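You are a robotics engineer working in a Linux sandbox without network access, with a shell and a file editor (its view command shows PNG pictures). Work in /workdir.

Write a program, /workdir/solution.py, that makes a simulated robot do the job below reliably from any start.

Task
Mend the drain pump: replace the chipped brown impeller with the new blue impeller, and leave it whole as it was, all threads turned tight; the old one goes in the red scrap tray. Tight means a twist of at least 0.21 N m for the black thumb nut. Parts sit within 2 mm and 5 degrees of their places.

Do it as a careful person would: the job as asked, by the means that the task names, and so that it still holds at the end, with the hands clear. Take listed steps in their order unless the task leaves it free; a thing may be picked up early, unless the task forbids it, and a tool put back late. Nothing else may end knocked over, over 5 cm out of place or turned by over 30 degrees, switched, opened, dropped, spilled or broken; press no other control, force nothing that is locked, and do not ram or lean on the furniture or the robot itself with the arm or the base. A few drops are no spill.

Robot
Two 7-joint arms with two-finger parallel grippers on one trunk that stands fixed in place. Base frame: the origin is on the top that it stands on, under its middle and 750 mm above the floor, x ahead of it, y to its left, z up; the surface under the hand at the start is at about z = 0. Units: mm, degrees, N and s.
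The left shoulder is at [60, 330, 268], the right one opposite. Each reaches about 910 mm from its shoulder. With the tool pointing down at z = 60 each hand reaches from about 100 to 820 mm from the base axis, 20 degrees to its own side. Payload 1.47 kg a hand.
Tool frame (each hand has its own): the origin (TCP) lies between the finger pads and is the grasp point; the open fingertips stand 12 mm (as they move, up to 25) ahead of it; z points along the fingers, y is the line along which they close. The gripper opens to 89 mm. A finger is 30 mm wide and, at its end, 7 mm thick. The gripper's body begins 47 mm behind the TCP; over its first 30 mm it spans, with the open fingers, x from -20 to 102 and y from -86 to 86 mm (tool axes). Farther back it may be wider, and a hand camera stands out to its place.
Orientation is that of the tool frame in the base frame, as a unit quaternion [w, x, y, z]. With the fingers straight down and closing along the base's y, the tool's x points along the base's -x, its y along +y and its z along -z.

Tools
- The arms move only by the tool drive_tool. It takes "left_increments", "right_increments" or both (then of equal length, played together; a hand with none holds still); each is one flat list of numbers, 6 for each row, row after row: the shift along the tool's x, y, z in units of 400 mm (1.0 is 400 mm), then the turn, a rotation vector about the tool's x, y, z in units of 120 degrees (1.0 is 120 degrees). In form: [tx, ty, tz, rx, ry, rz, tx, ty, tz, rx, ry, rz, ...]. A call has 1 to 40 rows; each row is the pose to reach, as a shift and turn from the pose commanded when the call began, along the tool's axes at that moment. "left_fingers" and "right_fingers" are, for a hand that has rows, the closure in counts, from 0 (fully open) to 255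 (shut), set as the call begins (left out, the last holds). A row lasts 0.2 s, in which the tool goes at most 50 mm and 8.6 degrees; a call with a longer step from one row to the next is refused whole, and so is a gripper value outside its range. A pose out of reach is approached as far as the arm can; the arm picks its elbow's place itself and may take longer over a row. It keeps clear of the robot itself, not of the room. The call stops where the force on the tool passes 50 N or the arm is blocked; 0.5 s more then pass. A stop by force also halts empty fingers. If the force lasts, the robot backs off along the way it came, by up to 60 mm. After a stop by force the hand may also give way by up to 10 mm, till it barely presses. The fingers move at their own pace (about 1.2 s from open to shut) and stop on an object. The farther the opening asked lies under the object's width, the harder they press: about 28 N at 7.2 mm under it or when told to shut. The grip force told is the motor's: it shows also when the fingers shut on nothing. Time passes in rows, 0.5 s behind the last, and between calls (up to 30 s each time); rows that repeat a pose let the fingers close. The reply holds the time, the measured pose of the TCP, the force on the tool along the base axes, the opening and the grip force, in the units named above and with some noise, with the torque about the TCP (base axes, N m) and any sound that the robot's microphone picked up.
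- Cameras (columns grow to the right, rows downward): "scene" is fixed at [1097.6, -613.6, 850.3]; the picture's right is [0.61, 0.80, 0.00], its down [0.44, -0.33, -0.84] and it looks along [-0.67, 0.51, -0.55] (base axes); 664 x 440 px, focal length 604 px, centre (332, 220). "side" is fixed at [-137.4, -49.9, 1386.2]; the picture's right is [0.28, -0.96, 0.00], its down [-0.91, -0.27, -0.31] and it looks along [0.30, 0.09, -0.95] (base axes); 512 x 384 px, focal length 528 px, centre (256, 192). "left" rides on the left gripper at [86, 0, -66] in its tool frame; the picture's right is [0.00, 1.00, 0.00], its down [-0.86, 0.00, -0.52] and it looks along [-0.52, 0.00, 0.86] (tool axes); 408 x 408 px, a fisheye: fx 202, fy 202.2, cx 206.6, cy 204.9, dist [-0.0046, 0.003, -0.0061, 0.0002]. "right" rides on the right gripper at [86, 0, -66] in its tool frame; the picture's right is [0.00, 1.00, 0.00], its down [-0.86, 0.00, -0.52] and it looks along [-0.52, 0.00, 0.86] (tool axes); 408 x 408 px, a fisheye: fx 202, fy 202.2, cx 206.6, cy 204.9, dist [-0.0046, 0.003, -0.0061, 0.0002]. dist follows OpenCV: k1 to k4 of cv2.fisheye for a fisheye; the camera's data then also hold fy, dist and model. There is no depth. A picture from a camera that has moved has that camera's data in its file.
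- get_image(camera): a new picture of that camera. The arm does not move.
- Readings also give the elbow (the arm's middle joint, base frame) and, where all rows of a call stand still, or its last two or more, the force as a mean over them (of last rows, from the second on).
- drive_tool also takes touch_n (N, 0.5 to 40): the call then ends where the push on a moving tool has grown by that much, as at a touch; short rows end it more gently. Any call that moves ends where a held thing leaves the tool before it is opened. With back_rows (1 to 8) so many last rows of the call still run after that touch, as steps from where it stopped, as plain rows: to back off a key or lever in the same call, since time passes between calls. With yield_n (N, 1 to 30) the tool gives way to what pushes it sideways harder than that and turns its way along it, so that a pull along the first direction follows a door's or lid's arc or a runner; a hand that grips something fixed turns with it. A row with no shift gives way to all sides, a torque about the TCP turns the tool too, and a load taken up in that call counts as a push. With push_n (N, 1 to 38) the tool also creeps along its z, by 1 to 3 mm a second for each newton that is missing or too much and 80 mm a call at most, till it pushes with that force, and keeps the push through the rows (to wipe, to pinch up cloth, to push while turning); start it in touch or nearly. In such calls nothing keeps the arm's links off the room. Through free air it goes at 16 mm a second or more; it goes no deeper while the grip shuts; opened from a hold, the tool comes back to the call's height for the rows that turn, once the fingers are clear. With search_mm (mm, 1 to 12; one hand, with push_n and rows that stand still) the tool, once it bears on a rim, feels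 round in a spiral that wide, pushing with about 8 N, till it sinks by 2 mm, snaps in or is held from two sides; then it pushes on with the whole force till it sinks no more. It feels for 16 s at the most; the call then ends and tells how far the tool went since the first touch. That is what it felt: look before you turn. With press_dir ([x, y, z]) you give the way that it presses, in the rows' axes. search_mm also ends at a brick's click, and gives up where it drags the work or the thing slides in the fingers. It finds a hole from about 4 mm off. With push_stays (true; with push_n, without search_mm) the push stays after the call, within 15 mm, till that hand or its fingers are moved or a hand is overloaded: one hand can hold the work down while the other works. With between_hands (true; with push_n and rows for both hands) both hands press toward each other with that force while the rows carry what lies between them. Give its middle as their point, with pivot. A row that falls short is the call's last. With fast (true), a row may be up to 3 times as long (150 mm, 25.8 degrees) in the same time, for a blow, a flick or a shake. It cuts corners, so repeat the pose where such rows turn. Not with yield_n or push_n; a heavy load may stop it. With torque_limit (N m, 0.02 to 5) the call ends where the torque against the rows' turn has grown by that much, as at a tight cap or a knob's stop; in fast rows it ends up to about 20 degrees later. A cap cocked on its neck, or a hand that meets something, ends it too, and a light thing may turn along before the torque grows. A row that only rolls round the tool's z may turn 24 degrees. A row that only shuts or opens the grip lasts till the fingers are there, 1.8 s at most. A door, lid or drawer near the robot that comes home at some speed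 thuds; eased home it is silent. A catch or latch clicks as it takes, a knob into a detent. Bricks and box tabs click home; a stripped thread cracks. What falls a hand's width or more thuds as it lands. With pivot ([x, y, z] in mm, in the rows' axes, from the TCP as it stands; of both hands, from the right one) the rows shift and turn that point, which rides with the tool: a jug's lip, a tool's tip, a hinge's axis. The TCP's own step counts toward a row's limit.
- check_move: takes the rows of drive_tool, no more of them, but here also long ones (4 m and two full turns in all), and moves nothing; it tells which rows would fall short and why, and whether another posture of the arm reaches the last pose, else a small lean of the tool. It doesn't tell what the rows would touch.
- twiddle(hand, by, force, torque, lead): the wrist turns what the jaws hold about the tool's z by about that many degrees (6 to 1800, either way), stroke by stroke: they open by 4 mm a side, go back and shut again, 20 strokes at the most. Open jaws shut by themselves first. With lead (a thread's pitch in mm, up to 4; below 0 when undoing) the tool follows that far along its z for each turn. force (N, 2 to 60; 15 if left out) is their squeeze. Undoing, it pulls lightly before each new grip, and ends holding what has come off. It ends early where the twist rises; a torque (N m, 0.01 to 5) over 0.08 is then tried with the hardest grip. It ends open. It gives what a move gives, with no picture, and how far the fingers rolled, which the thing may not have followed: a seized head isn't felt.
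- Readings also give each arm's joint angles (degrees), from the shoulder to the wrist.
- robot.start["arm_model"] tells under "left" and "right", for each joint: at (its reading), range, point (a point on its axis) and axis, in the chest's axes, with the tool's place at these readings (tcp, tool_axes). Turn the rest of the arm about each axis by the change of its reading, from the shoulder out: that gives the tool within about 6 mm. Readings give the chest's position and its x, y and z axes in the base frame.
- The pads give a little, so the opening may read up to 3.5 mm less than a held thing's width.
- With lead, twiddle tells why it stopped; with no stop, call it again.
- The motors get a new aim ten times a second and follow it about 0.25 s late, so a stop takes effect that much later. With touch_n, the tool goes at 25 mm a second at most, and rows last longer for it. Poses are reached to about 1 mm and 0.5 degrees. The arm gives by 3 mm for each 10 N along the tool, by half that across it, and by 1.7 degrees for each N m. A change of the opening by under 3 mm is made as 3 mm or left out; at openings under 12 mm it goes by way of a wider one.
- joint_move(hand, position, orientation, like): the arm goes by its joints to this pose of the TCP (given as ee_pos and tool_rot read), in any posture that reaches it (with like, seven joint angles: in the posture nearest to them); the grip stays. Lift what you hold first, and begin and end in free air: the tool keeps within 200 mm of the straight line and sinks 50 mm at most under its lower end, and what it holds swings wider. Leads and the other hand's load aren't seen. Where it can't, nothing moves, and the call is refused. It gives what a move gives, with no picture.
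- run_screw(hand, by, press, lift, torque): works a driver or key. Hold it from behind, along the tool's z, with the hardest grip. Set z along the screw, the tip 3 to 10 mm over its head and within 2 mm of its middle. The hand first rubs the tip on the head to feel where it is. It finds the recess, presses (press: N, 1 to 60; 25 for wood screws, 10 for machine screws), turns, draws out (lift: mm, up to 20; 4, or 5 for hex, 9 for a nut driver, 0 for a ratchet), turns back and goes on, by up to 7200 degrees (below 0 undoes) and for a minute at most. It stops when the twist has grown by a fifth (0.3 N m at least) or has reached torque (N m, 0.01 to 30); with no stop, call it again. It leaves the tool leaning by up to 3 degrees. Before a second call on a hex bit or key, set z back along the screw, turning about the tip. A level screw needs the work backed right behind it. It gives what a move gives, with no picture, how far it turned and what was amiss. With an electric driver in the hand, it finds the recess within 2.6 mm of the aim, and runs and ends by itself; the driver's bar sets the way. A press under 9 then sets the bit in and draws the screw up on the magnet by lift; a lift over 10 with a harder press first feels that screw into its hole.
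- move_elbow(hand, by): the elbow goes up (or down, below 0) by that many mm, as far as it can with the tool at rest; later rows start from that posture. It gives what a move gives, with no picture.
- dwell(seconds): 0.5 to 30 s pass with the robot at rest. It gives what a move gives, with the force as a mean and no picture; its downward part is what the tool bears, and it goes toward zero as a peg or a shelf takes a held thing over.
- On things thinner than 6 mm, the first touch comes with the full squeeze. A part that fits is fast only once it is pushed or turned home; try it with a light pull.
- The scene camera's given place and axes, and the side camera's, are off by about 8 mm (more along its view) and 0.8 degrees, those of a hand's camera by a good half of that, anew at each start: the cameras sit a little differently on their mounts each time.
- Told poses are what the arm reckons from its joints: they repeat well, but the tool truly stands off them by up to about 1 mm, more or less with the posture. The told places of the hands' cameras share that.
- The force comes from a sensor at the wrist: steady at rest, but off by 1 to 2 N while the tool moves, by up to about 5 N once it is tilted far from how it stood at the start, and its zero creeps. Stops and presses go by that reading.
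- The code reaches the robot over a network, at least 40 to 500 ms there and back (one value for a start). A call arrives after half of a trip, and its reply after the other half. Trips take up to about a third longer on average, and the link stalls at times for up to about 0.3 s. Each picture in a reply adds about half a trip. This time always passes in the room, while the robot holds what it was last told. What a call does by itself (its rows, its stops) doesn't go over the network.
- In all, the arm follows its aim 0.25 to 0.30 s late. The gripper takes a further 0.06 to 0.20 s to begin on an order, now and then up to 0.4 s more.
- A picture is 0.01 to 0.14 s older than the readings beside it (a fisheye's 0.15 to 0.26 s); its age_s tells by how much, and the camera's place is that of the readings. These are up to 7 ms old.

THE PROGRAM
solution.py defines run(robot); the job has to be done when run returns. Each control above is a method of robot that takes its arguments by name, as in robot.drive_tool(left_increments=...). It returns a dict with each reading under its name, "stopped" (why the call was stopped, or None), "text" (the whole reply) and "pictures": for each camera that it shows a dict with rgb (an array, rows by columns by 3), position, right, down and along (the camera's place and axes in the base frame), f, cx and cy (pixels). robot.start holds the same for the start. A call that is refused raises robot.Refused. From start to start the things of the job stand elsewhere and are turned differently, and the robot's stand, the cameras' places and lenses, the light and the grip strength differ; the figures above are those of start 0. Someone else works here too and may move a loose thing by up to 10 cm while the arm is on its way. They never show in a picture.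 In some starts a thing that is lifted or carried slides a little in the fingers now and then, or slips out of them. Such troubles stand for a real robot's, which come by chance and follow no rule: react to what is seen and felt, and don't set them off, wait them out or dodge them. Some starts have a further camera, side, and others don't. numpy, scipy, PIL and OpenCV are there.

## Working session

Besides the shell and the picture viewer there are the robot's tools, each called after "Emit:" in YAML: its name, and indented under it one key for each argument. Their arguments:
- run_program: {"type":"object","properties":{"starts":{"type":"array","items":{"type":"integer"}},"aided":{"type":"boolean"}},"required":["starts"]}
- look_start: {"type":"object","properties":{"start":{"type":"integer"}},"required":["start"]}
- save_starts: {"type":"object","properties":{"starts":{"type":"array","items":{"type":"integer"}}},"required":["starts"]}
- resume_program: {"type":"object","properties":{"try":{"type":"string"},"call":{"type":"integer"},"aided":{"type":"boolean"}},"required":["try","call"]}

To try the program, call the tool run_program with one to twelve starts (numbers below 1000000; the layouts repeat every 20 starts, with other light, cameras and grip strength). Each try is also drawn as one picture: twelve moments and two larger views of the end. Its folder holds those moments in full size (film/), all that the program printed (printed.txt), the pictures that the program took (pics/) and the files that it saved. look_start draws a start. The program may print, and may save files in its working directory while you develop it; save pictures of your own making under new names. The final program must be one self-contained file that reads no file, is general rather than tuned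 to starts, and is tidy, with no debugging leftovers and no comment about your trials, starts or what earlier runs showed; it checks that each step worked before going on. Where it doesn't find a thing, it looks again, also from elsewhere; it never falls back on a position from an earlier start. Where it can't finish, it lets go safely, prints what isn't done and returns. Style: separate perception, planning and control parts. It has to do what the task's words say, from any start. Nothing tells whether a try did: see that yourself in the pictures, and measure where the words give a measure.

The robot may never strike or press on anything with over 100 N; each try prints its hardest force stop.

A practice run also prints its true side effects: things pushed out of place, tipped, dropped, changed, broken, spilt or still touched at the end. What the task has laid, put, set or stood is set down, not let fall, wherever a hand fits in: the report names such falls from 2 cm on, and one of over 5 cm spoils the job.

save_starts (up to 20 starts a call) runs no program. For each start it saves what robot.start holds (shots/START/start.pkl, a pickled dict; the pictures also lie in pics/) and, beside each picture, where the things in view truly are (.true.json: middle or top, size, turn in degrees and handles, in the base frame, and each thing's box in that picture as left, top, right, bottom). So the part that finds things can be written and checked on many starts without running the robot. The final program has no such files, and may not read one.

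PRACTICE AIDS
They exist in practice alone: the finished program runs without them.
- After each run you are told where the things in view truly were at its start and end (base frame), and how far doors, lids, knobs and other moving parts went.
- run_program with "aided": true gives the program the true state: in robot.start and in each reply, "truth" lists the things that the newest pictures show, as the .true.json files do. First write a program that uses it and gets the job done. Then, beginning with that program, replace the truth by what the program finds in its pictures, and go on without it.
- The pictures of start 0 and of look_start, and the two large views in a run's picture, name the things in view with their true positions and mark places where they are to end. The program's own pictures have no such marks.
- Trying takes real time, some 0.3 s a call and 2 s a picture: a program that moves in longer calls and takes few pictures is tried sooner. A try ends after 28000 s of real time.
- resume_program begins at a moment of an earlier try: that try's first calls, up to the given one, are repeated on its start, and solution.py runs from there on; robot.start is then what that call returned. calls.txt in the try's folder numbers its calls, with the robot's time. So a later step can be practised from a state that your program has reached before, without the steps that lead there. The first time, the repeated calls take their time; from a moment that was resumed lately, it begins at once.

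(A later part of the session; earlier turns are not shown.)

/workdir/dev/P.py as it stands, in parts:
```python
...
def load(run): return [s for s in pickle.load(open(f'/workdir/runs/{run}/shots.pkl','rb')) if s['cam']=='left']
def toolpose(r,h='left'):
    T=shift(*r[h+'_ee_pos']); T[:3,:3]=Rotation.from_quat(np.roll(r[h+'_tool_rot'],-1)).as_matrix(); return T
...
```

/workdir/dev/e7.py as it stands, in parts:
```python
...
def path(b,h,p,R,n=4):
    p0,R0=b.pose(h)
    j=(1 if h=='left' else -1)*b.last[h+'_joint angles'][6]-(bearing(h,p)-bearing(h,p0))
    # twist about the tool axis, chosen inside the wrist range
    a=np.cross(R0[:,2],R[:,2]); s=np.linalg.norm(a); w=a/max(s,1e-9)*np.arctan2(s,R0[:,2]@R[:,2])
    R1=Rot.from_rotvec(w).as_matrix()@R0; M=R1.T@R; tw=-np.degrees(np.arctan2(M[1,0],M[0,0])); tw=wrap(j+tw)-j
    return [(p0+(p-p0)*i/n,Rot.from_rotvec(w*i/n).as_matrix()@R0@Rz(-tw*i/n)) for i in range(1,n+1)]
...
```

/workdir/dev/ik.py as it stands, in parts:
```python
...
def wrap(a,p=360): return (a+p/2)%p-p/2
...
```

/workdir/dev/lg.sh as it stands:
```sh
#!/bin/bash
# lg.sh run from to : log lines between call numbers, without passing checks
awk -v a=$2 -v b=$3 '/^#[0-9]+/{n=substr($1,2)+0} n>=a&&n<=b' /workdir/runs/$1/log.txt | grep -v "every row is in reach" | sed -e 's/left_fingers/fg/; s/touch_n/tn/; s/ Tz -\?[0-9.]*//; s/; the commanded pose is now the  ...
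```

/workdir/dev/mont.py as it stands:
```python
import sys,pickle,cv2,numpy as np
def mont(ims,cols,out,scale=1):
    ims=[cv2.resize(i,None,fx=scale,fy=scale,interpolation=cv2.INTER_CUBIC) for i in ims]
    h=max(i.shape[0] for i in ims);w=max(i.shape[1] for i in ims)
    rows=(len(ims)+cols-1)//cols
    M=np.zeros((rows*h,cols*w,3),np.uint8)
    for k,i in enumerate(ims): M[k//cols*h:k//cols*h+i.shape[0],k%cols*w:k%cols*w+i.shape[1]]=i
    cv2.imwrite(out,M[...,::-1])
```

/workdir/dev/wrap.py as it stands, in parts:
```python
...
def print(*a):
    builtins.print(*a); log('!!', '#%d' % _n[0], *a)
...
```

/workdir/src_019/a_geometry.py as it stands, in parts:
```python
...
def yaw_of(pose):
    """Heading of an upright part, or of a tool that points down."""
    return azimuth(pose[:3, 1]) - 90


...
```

```bash
cd /workdir/dev; cat > t28.py <<'EOF'
from P import *
for d in sorted(glob.glob('/workdir/runs/01[789]_*')):
    run=os.path.basename(d); S=load(run)
    for s in S:
        r=s['read']
        if r['right_ee_pos'][2]<120:
            print(run,np.round(r['right_ee_pos']).astype(int),'%d'%wrap(yaw_of(toolpose(r,'right'))),np.round(r['right_joint angles']).astype(int),np.round(r['right_elbow']).astype(int),'L',np.round(r['left_elbow']).astype(int)); break
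s=pickle.load(open('/workdir/shots/15/start.pkl','rb')); print({k:np.round(v,2).tolist() for k,v in s['arm_model']['right'].items()})
EOF
python3 t28.py | sort -k6 -n; cat ik.py; grep -E "^#(111|262) " ../runs/019_start75/calls.txt ../runs/019_start75/log.txt | cut -c1-300; grep -E "joint R0" ../runs/017_start15/log.txt | cut -c1-220
```

```text
019_start69 [ 314 -232  100] 106 [ 63 -32 -75 159  15  50  57] [  40 -480  524] L [161 188 509]
017_start9 [ 312 -232  100] 107 [ 62 -32 -75 159  15  50  57] [  39 -480  524] L [161 190 510]
018_start51 [ 264 -257  100] 118 [ 60 -52 -82 160 -15  62  70] [  -9 -552  454] L [147 185 513]
017_start19 [ 262 -275  100] 125 [ 64 -58 -86 156 -23  71  71] [  -1 -576  424] L [151 175 505]
018_start50 [ 329 -295  100] 125 [ 79 -38 -94 143  -5  68  54] [  77 -522  495] L [176 149 475]
019_start79 [ 261 -275  100] 125 [ 64 -59 -86 156 -23  71  71] [  -1 -576  423] L [152 175 505]
017_start24 [ 223 -320  100] 130 [ 54 -64 -85 156 -30  84  66] [ -52 -573  399] L [151 147 485]
018_start44 [ 222 -320  100] 130 [ 54 -64 -85 156 -30  84  66] [ -51 -573  400] L [152 148 485]
019_start60 [ 262 -192  101] 133 [ 77 -27 -75 156  12  60  47] [  83 -459  535] L [125 237 543]
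017_start0 [ 262 -192  100] 134 [ 84 -46 -85 156  -9  60  66] [  89 -543  474] L [125 237 543]
018_start42 [ 330 -180  100] 135 [105 -30 -99 142   9  62  51] [ 149 -463  519] L [128 227 539]
017_start34 [ 369 -236  101] 136 [ 105  -39 -105  132   -4   70   54] [ 160 -503  489] L [172 188 504]
017_start37 [ 385 -212  100] 136 [ 112  -39 -108  129   -2   68   56] [ 181 -495  485] L [160 198 515]
018_start54 [ 371 -235  101] 136 [ 106  -39 -105  132   -4   70   54] [ 161 -504  487] L [172 188 505]
018_start57 [ 387 -211  100] 136 [ 112  -40 -108  129   -2   68   56] [ 182 -497  482] L [161 197 514]
017_start18 [ 343 -181  100] 137 [ 109  -32 -102  138    5   63   53] [ 163 -471  509] L [139 229 537]
019_start78 [ 345 -179  100] 137 [ 110  -32 -102  138    5   63   53] [ 164 -470  509] L [139 229 537]
018_start47 [ 184 -222  100] 138 [ 59 -46 -70 168  -9  67  58] [   1 -527  483] L [113 225 542]
019_start67 [ 186 -223  100] 139 [ 60 -46 -70 168  -9  67  58] [   1 -526  484] L [113 226 542]
018_start52 [ 303 -246  100] 140 [ 90 -34 -94 144  -3  70  48] [ 113 -496  510] L [151 193 516]
019_start52 [ 302 -246  100] 140 [ 91 -34 -94 144  -3  70  48] [ 115 -496  509] L [152 194 516]
018_start45 [ 301 -181  100] 142 [103 -28 -95 144   8  64  48] [ 143 -456  525] L [122 223 539]
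019_start76 [ 250 -284  100] 144 [ 75 -58 -88 150 -26  81  62] [  49 -582  425] L [139 167 504]
017_start16 [ 251 -284  100] 145 [ 76 -58 -88 150 -26  81  62] [  50 -582  426] L [139 169 505]
018_start41 [ 268 -234  100] 145 [ 86 -53 -89 149 -20  73  64] [  98 -566  445] L [130 194 523]
018_start46 [ 246 -301  100] 154 [ 77 -31 -86 148 -10  79  36] [  79 -484  522] L [148 159 496]
019_start66 [ 244 -301  100] 154 [ 76 -31 -85 149 -10  78  36] [  75 -484  522] L [147 159 495]
018_start3 [ 382 -196  100] 168 [ 132  -47 -112  115  -16   86   47] [ 248 -466  455] L [173 158 483]
017_start13 [ 292 -111  100] 170 [ 138  -35 -109  130   -2   73   47] [ 229 -416  497] L [118 230 542]
019_start68 [ 215 -115  100] 170 [129 -13 -98 144  18  70  32] [ 146 -353  552] L [ 99 237 548]
019_start73 [ 291 -112  101] 170 [ 138  -35 -109  130   -2   74   47] [ 229 -415  498] L [117 231 543]
017_start8 [ 215 -113  100] 171 [131 -13 -99 144  18  70  32] [ 148 -353  551] L [ 98 238 548]
017_start15 [ 302 -100  100] 173 [ 143  -38 -111  125   -5   76   48] [ 247 -408  486] L [117 235 544]
019_start75 [ 302 -100  100] 174 [ 144  -38 -111  125   -5   76   48] [ 248 -407  486] L [117 235 544]
import numpy as np,pickle,json
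from scipy.spatial.transform import Rotation as Rot
from scipy.optimize import least_squares
st=pickle.load(open('/workdir/shots/0/start.pkl','rb')); AM=st['arm_model']; CH=np.array([0,0,268.])
def Rz(a): return Rot.from_euler('z',a,degrees=True).as_matrix()
def Ry(a): return Rot.from_euler('y',a,degrees=True).as_matrix()
def down(y): return Rz(y)@np.diag([-1.,1,-1])
def wrap(a,p=360): return (a+p/2)%p-p/2
def fk(m,q):
    T=np.eye(3);t=np.zeros(3);pts=[];axs=[]
    for i in range(7):
        a=np.array(m['axis'][i]);a=a/np.linalg.norm(a);o=np.array(m['point'][i])
        pts.append(T@o+t+CH);axs.append(T@a)
        Q=Rot.from_rotvec(a*(q[i]-m['at'][i]),degrees=True).as_matrix()
        t=t+T@(o-Q@o);T=T@Q
    return T@m['tcp']+t+CH,T@np.array(m['tool_axes']).T,np.array(pts),np.array(axs)
def ik(m,p,R,like,w=0.02):
    rg=np.array(m['range'])
    def f(q):
        P,Q,_,_=fk(m,q); return np.r_[P-p,Rot.from_matrix(R.T@Q).as_rotvec(degrees=True)*3,w*(q-like)*[5,1,1,0.1,1,0.1,0.1]]
    r=least_squares(f,np.clip(like,rg[:,0]+1,rg[:,1]-1),bounds=(rg[:,0],rg[:,1])); return r.x,np.linalg.norm(r.fun[:6])
if __name__=='__main__':
  np.set_printoptions(precision=0,suppress=True,linewidth=200)
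  for x,y,yaw in json.load(open('layouts.json')):
    opts=[]
    for sx,base in((52.5,yaw),(-57.5,yaw+180)):
        rel=np.clip(wrap(-42-base),-45,45); opts.append((abs(wrap(base+rel+42)),sx,wrap(base+rel),rel))
    _,sx,phi,rel=min(opts); t=42
    R=Rz(phi)@Ry(t)@down(180); P=np.array([x,y,0])+Rz(yaw)@[sx,0,72]-R@[15,0,25]
    out=[]
    for like in([100,-40,-120,70,0,130,0],):
      for j7 in(-150,150):
        q,e=ik(AM['right'],P,R,np.array(like[:6]+[j7],float)); out.append((e,q))
    e,q=min(out,key=lambda o:o[0]); print(x,y,yaw,'phi',phi,'rel',rel,q,'%.1f'%e,'elbow',fk(AM['right'],q)[2][3],'wrist',fk(AM['right'],q)[2][5])
../runs/019_start75/log.txt:#111 t544 w913 joint R0 position=[300.71, -100.07, 315.0] like=[80.0, -45.0, -70.0, 130.0, 0.0, 92.0, 62.0] -> [300.2 -99.8 314.8] y174.0 t135.0 F [0.2, -0.6, -0.4] Tz -0.08 op 14.0 J 60 -34 32  
../runs/019_start75/log.txt:#262 t874 w1207 joint R0 position=[300.55, -100.26, 315.0] like=[80.0, -45.0, -70.0, 130.0, 0.0, 92.0, 62.0] -> [300.8 -100.7 315.1] y173.8 t134.8 F [0.2, -0.3, -0.8] Tz -0.06 op 13.6 J 122 -83 52  
#5 t14 w11 joint R0 position=[326.0, -755.0, 347.0] like=[115.0, -20.0, -172.0, 70.0, 0.0, 105.0, 0.0] -> [326.0 -755.1 347.3] y122.5 t165.1 F [0.4, 0.2, -0.3] Tz 0.03 op 13.3 J 109 -162 3  
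#110 t549 w822 joint R0 position=[300.56, -100.7, 315.0] like=[80.0, -45.0, -70.0, 130.0, 0.0, 92.0, 62.0] -> [299.2 -100.2 315.2] y173.8 t135.1 F [0.5, -0.4, -0.8] Tz 0.01 op 13.3 J 121 -82 53  
#135 t609 w893 joint R0 position=[326.0, -755.0, 347.0] like=[115.0, -20.0, -172.0, 70.0, 0.0, 105.0, 0.0] -> [327.6 -754.1 347.0] y122.6 t164.9 F [0.2, -0.2, -0.6] Tz 0.03 op 13.3 J 109 -162 3  Traceback (most recent call last):
  File "/workdir/dev/t28.py", line 8, in <module>
    s=pickle.load(open('/workdir/shots/15/start.pkl','rb')); print({k:np.round(v,2).tolist() for k,v in s['arm_model']['right'].items()})
                                                                      ~~~~~~~~^^^^^
    return _wrapfunc(a, 'round', decimals=decimals, out=out)
    return _wrapit(obj, method, *args, **kwds)
    result = getattr(arr, method)(*args, **kwds)
numpy._core._exceptions._UFuncOutputCastingError: Cannot cast ufunc 'multiply' output from dtype('float64') to dtype('bool') with casting rule 'same_kind'
```

```bash
cd /workdir; dev/lg.sh 019_start67 136 204 250 | sed 's/ J \([-0-9 ]*\)  / J\1 /' | grep -v "check l" | cut -c1-190 | head -70; dev/lg.sh 019_start67 358 368 250 | cut -c1-200
```

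```text
#136 t629 w1039 drive L5 tn=10.0 -> [179.9 -167.9 139.7] y-94.1 t180.0 F [0.1, 0.4, -0.3] op 45.6 J 52 26 168 RF [-6.4, -0.2, 31.8] 
#137 t630 w1040 drive R2  -> [186.1 -223.3 107.6] y139.1 t135.2 F [-0.5, 0.2, 1.4] op 13.7 J57 -66 59 
#138 t635 w1045 drive L20  -> [243.5 -38.4 90.9] y-86.2 t180.0 F [0.1, 0.1, 0.1] op 45.6 J42 20 158 
#139 t639 w1050 drive L18  -> [330.4 139.9 109.8] y-75.0 t179.8 F [0.3, 0.3, -0.2] op 45.6 J28 6 138 
#140 t641 w1052 joint L0 position=[330.0, 140.0, 109.26] like=[35.0, -29.0, 0.0, 125.0, 0.0, 83.0, 140.0] -> [329.5 139.7 108.6] y-75.0 t179.7 F [0.1, 0.6, 0.0] op 45.6 J-2 39 126 
#141 t645 w1056 drive R18  -> [186.4 -222.8 315.1] y139.3 t135.4 F [-0.1, -0.1, 0.7] op 13.7 J56 -40 79 
#142 t648 w1059 joint R0 position=[326.0, -755.0, 347.0] like=[115.0, -20.0, -172.0, 70.0, 0.0, 105.0, 0.0] -> [325.5 -754.9 347.0] y122.4 t164.9 F [-0.1, 0.1, 0.6] op 13.7 J109 -162 3 
#144 t653 w1064 drive L19  -> [173.6 183.9 106.3] y-120.3 t179.8 F [0.1, 0.7, -0.1] op 45.6 J32 26 92 
#145 pic27 motor 179,-165,59 -89 0; blue 200,4,18 159 0; cover 247,61,34 -106 0; nut 158,94,17 -157 0; nut 300,-105,9 -83 0; brown 173,184,88 -115 0
#146 t658 w1069 drive L13  -> [206.9 240.8 105.6] y-120.1 t179.7 F [0.3, 0.4, -0.3] op 45.6 J70 -50 129 
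#147 pic28 motor 179,-165,59 -89 0; blue 200,4,18 159 0; cover 247,61,34 -106 0; nut 158,94,17 -157 0; nut 300,-105,9 -83 0; brown 206,241,88 -115 0
  * find_rectangle red[207.8 242.2 0.0] y84.6 t0.0ag 0.64 0.49 0.2s
#149 t661 w1074 drive L10  -> [208.5 242.1 60.6] y-149.7 t179.8 F [0.0, 0.4, -0.2] op 45.6 J72 -70 103 
#150 t666 w1078 drive L21 tn=3.5 -> [208.9 241.8 34.2] y-149.8 t179.6 F [0.3, 0.5, 0.0] op 45.6 J75 -90 106 
!! #150 Trying to put the brown impeller in the scrap tray: the brown impeller didn't come to rest at the height of the ground.
#151 t668 w1081 drive L10 tn=12.0 -> [209.0 241.3 84.4] y-149.8 t179.6 F [0.1, 0.6, -0.1] op 45.6 J79 -65 108 
#152 t672 w1085 drive L17  -> [331.2 138.7 110.7] y-107.1 t179.8 F [0.4, 0.7, -0.1] op 45.6 J117 -74 159 
#153 t674 w1086 drive L3  -> [330.1 140.5 96.1] y-106.6 t179.7 F [0.2, 0.6, 0.1] op 45.6 J117 -77 159 
#154 t677 w1090 joint L0 position=[330.0, 140.0, 96.62] like=[35.0, -29.0, 0.0, 125.0, 0.0, 83.0, 108.3] -> [330.1 140.1 95.9] y-106.7 t179.8 F [0.3, 0.6, -0.1] op 45.6 J-5 42 94 
#156 t683 w1095 drive L20  -> [299.4 -97.3 73.3] y-172.0 t179.8 F [0.4, 0.7, -0.2] op 45.6 J12 50 88 
#157 t685 w1098 drive L9  -> [288.5 -186.6 55.8] y163.3 t179.6 F [0.5, 0.6, -0.1] op 45.6 J25 47 73 
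#158 t689 w1102 drive L21 tn=3.5 -> [288.3 -187.1 27.5] y163.2 t179.6 F [0.2, 0.6, 0.5] op 45.6 J27 45 75 row 18: TOUCH
#159 t691 w1103 drive L1 fg=79.0 -> [288.7 -186.1 27.5] y163.3 t179.7 F [0.5, 0.6, -0.1] op 61.3 J27 45 75 
#160 t692 w1104 drive L4  -> [288.7 -185.9 65.5] y163.3 t179.7 F [0.3, 0.8, 0.1] op 61.3 J25 47 73 
#161 t697 w1107 drive L19  -> [330.0 140.2 340.3] y-141.9 t179.9 F [0.6, 0.4, 0.1] op 61.3 J-9 31 54 
#162 t699 w1108 joint L0 position=[330.0, 140.0, 340.0] like=[35.0, -29.0, 0.0, 125.0, 0.0, 83.0, 73.0] -> [329.5 140.3 339.7] y-142.0 t179.7 F [0.2, 0.7, 0.4] op 61.3 J33 1 72 
#163 t704 w1111 drive L20  -> [310.6 -21.5 310.5] y77.5 t179.7 F [0.5, 0.8, 0.0] op 61.3 J56 -2 -47 
#164 t707 w1113 drive L13  -> [299.9 -110.9 311.1] y-0.2 t179.9 F [0.1, 0.5, 0.1] op 61.3 J59 1 -118 
#165 pic29 motor 179,-165,59 -89 0; blue 200,4,18 159 0; cover 247,61,34 -106 0; nut 158,94,17 -157 0; nut 300,-105,9 -83 0; brown 288,-186,10 169 0
#166 t710 w1116 drive L12  -> [300.0 130.0 310.1] y-0.2 t179.9 F [0.4, 0.7, 0.0] op 61.3 J55 -12 -133 
#167 pic30 motor 179,-165,59 -89 0; blue 200,4,18 159 0; cover 247,61,34 -106 0; nut 158,94,17 -157 0; nut 300,-105,9 -83 0; brown 288,-186,10 169 0
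  * find_pump [179.5 -166.2 0.0] y-89.0 t0.0ag 0.80 0.79 1.9s
  * find_rectangle wood[212.2 51.9 0.0] y92.8 t0.0ag 0.78 0.88 0.1s
  * find_rectangle red[210.5 241.4 0.0] y84.3 t0.0ag 0.58 0.70 0.1s
  * find_leaflet [393.0 88.7 0.0] y1.8 t0.0ag 0.88 0.86 0.4s
#171 t719 w1127 drive L20  -> [241.8 -105.0 121.8] y124.7 t179.9 F [0.0, 0.6, -0.1] op 61.3 J58 8 13 
#172 t722 w1128 drive L7  -> [230.7 -152.9 108.8] y150.0 t179.9 F [0.2, 0.9, -0.2] op 61.3 J66 4 41 
#173 pic31 motor 179,-165,59 -89 0; blue 200,4,18 159 0; cover 247,61,34 -106 0; nut 158,94,17 -157 0; nut 300,-105,9 -83 0; brown 288,-186,10 169 0
#174 t724 w1131 drive L7  -> [283.9 -183.0 86.5] y150.0 t179.9 F [0.2, 0.5, -0.1] op 61.3 J63 3 37 
#175 pic32 motor 179,-165,59 -89 0; blue 200,4,18 159 0; cover 247,61,34 -106 0; nut 158,94,17 -157 0; nut 300,-105,9 -83 0; brown 288,-186,10 169 0
  * sight_part brown impeller[[294, -186, 18]] 0.0s
  * find_part brown impeller[288.8 -186.2 0.0] y78.4 t0.0ag 0.78 0.73 1.9s
#177 t729 w1139 drive L8 fg=79.0 -> [288.6 -186.7 65.7] y168.5 t179.9 F [0.3, 0.6, -0.3] op 61.3 J66 0 54 
#178 pic33 motor 179,-165,59 -89 0; blue 200,4,18 159 0; cover 247,61,34 -106 0; nut 158,94,17 -157 0; nut 300,-105,9 -83 0; brown 288,-186,10 169 0
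  * follow_part brown impeller[288.8 -186.2 0.0] y78.5 t0.0ag 0.69 0.1s
#179 t732 w1142 drive L8 tn=6.0 -> [288.9 -186.5 26.5] y168.5 t179.8 F [0.0, 0.4, -0.2] op 61.3 J66 0 54 
#180 t734 w1143 drive L1 fg=255.0 -> [289.2 -186.5 26.9] y168.5 t179.8 F [0.1, 0.7, 0.1] op 45.6 J66 0 54 
#181 pic34 motor 179,-165,59 -89 0; blue 200,4,18 159 0; cover 247,61,34 -106 0; nut 158,94,17 -157 0; nut 300,-105,9 -83 0; brown 288,-186,10 169 0
  * find_in_hand brown impeller slid=False [-0.4 -0.3 26.9] y90.1 t179.8 -> [-0.5 0.5 26.9] y90.0 t179.2 ag 0.65 world [288.5 -187.0 0.0] y78.6 t0.8 0.1s
#182 t736 w1146 drive L4 tn=10.0 -> [289.2 -186.3 42.6] y168.5 t179.8 F [0.1, 0.7, -0.4] op 45.6 J66 0 54 
#184 t741 w1152 drive L20  -> [224.5 27.5 107.4] y-150.2 t179.6 F [0.1, 0.5, -0.4] op 45.6 J64 -3 91 
#185 t746 w1156 drive L17  -> [177.4 183.4 104.3] y-120.3 t179.8 F [0.0, 0.6, -0.3] op 45.6 J53 -3 113 
#186 pic35 motor 179,-165,59 -89 0; blue 200,4,18 159 0; cover 247,61,34 -106 0; nut 158,94,17 -157 0; nut 300,-105,9 -83 0; brown 177,184,87 -120 0
#187 t749 w1161 drive L13  -> [209.8 242.0 104.9] y-120.1 t179.8 F [0.2, 0.6, -0.4] op 45.6 J67 -47 125 
#188 pic36 motor 179,-165,59 -89 0; blue 200,4,18 159 0; cover 247,61,34 -106 0; nut 158,94,17 -157 0; nut 300,-105,9 -83 0; brown 209,242,87 -120 0
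  * find_rectangle red[207.7 241.8 0.0] y84.7 t0.0ag 0.62 0.51 0.2s
#194 t755 w1168 drive L15  -> [228.2 240.4 59.3] y-179.8 t179.7 F [0.2, 0.8, -0.5] op 45.6 J74 -69 71 
#195 t759 w1173 drive L21 tn=3.5 -> [228.6 240.4 30.8] y-179.8 t179.6 F [0.2, 1.0, 0.0] op 45.6 J75 -79 73 row 17: TOUCH
#196 t760 w1174 drive L1 fg=79.0 -> [228.6 240.5 30.7] y-179.8 t179.7 F [0.1, 0.9, -0.4] op 61.6 J75 -79 73 
#197 t762 w1175 drive L4  -> [228.0 240.5 68.8] y-179.7 t179.7 F [0.2, 0.9, -0.3] op 61.6 J73 -66 71 
#199 t766 w1178 drive L13  -> [193.4 180.9 90.3] y-120.1 t179.7 F [0.2, 0.9, -0.5] op 61.6 J87 -51 143 
#200 pic37 motor 179,-165,59 -89 0; blue 200,4,18 159 0; cover 247,61,34 -106 0; nut 158,94,17 -157 0; nut 300,-105,9 -83 0; brown 228,240,14 -180 0
#201 t768 w1180 drive L7  -> [224.3 235.0 90.4] y-120.0 t179.9 F [0.2, 0.7, -0.4] op 61.6 J71 -55 129 
#202 pic38 motor 179,-165,59 -89 0; blue 200,4,18 159 0; cover 247,61,34 -106 0; nut 158,94,17 -157 0; nut 300,-105,9 -83 0; brown 228,240,14 -180 0
  * sight_part brown impeller[[223, 238, 10]] 0.0s
  * find_part brown impeller[228.1 240.3 4.0] y-0.0 t0.0ag 0.74 0.69 1.7s
#203 t774 w1186 drive L14  -> [329.8 139.7 340.3] y-86.0 t179.7 F [0.2, 0.6, -0.4] op 61.6 J98 -41 159 
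#204 t776 w1187 joint L0 position=[330.0, 140.0, 340.0] like=[35.0, -29.0, 0.0, 125.0, 0.0, 83.0, 129.0] -> [330.3 139.7 340.2] y-86.3 t179.8 F [-0.1, 0.9, -0.2] op 61.6 J35 0 129 
== fit the blue impeller #204 w1187
#358 pic68 motor 178,-165,59 -90 0; blue 178,-165,82 90 0; cover 165,-162,98 -90 0; nut 158,94,17 -157 0; nut 297,-105,9 -72 0; brown 228,240,14 -180 0
  * find_pump [178.7 -165.8 0.0] y-89.5 t0.0ag 0.75 0.72 2.1s
  * find_rectangle wood[212.0 51.9 0.0] y92.8 t0.0ag 0.79 0.89 0.1s
  * find_rectangle red[210.3 241.6 0.0] y84.3 t0.0ag 0.56 0.71 0.1s
  * find_leaflet [392.9 88.8 0.0] y1.8 t0.0ag 0.86 0.87 0.4s
#360 t1423 w2199 drive L20  -> [250.6 -35.7 118.0] y126.0 t179.7 F [0.4, 0.9, -0.6] op 43.1 J 50 11 8  
#361 t1426 w2202 drive L10  -> [230.2 -105.7 118.1] y179.8 t179.7 F [0.2, 0.7, -0.5] op 43.1 J 55 13 70  
#362 pic69 motor 178,-165,59 -90 0; blue 178,-165,82 90 0; cover 165,-162,98 -90 0; nut 158,94,17 -157 0; nut 297,-105,9 -72 0; brown 228,240,14 -180 0
#363 t1428 w2204 drive L7  -> [288.4 -105.4 81.3] y179.9 t179.7 F [0.3, 0.9, -0.7] op 43.1 J 51 11 65  
#364 pic70 motor 178,-165,59 -90 0; blue 178,-165,82 90 0; cover 165,-162,98 -90 0; nut 158,94,17 -157 0; nut 297,-105,9 -72 0; brown 228,240,14 -180 0
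  * sight_part thumb nut[[297, -105, 14]] 0.1s
  * find_part thumb nut[296.4 -105.2 0.0] y-2.1 t0.0ag 0.67 0.47 3.8s
#366 t1435 w2215 drive L7 fg=132.0 -> [297.0 -104.8 66.0] y-167.0 t179.9 F [0.4, 1.0, -0.5] op 43.1 J 55 5 76  
#367 pic71 motor 178,-165,59 -90 0; blue 178,-165,82 90 0; cover 165,-162,98 -90 0; nut 158,94,17 -157 0; nut 356,-129,9 -78 0; brown 228,240,14 -180 0
  * follow_part thumb nutNone 0.2s
!! #367 Trying to screw on the first thumb nut: the thumb nut no longer lies where it was seen.
#368 t1438 w2219 drive L10 tn=12.0 -> [296.4 -105.1 116.1] y-167.0 t179.8 F [0.3, 0.8, -0.6] op 43.1 J 55 6 75  
```

```bash
cd /workdir; for d in runs/01[89]_*; do grep -E "joint R0" $d/log.txt | grep -v "326.0, -755" | tail -1 | sed 's/.*-> //; s/F .*op [0-9.]*//' | sed "s|^|$(basename $d) |"; done | sort -t y -k2 -n; python3 - <<'EOF'
import pickle,numpy as np
s=pickle.load(open('/workdir/shots/15/start.pkl','rb'))
for k,v in s['arm_model']['right'].items(): print(k,v)
print(s['arm_model'].keys(), s['chest position'], s['chest axes'])
EOF
```

```text
019_start69 [311.8 -231.8 315.1] y106.9 t135.1  J 45 -43 85  
018_start51 [260.9 -257.1 315.5] y118.3 t134.9  J 54 -48 89  
018_start50 [327.0 -295.4 314.9] y125.3 t135.0  J 61 -60 70  
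019_start79 [260.2 -274.5 315.0] y125.5 t135.2  J 60 -52 86  
018_start44 [222.0 -319.9 315.0] y130.1 t135.1  J 53 -51 80  
019_start60 [261.0 -192.1 315.2] y134.4 t135.2  J 61 -45 74  
018_start42 [329.5 -179.8 315.2] y134.8 t135.2  J 77 -59 71  
018_start54 [367.9 -236.6 315.0] y135.9 t134.9  J 83 -71 65  
018_start57 [383.3 -212.4 315.1] y136.3 t135.2  J 90 -75 66  
019_start78 [341.9 -180.8 315.0] y137.2 t134.9  J 82 -64 69  
018_start47 [184.8 -222.4 314.9] y138.7 t135.2  J 56 -40 80  
019_start67 [185.4 -222.4 314.8] y138.9 t134.9  J 56 -40 80  
019_start52 [301.2 -246.8 315.1] y140.4 t135.3  J 69 -58 65  
018_start52 [301.1 -246.3 315.1] y140.5 t135.0  J 69 -58 65  head pan, tilt: [1.7, 63.3]
018_start45 [298.4 -182.7 314.9] y142.0 t134.9  J 76 -56 68  
018_start41 [265.7 -234.3 314.9] y144.9 t134.9  J 78 -57 78  
019_start76 [248.7 -284.3 315.1] y145.1 t135.1  J 70 -55 74  
018_start46 [243.9 -300.9 315.0] y154.4 t135.0  J 59 -52 52  
019_start66 [243.8 -301.0 314.6] y154.5 t135.1  J 60 -52 52  
018_start3 [382.4 -197.3 314.8] y167.6 t134.9  J 122 -93 50  
019_start73 [290.5 -111.9 315.1] y170.5 t135.1  J 112 -75 54  
019_start68 [213.9 -115.7 315.4] y170.6 t135.0  J 92 -52 59  
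019_start75 [300.8 -100.7 315.1] y173.8 t134.8  J 122 -83 52  
at [72.14, -46.84, -39.73, 125.56, -27.79, 93.37, -139.32]
range [[-175.0, 175.0], [-116.0, 118.0], [-175.0, 175.0], [-3.0, 181.0], [-175.0, 175.0], [-95.0, 178.0], [-175.0, 175.0]]
point [[60.0, -330.0, 0.0], [60.0, -330.0, 0.0], [-5.5, -533.4, 200.4], [34.9, -517.4, 229.9], [314.5, -324.3, 318.4], [314.5, -324.3, 318.4], [372.0, -274.6, 221.4]]
axis [[0.0, 0.0, 1.0], [-0.9518, 0.3067, 0.0], [-0.2237, -0.6943, 0.684], [-0.5979, 0.652, 0.4663], [0.7563, 0.6517, 0.0586], [-0.6528, 0.7575, 0.0009], [-0.0007, 0.0006, -1.0]]
slides [False, False, False, False, False, False, False]
tcp [371.9, -274.5, 71.6]
tool_axes [[-1.0, -0.0014, 0.0007], [-0.0014, 1.0, 0.0006], [-0.0007, 0.0006, -1.0]]
dict_keys(['left', 'right']) [0.1, -0.0, 268.1] [[1.0, -0.0002, 0.0], [0.0002, 1.0, 0.0], [0.0, 0.0, 1.0]]
```

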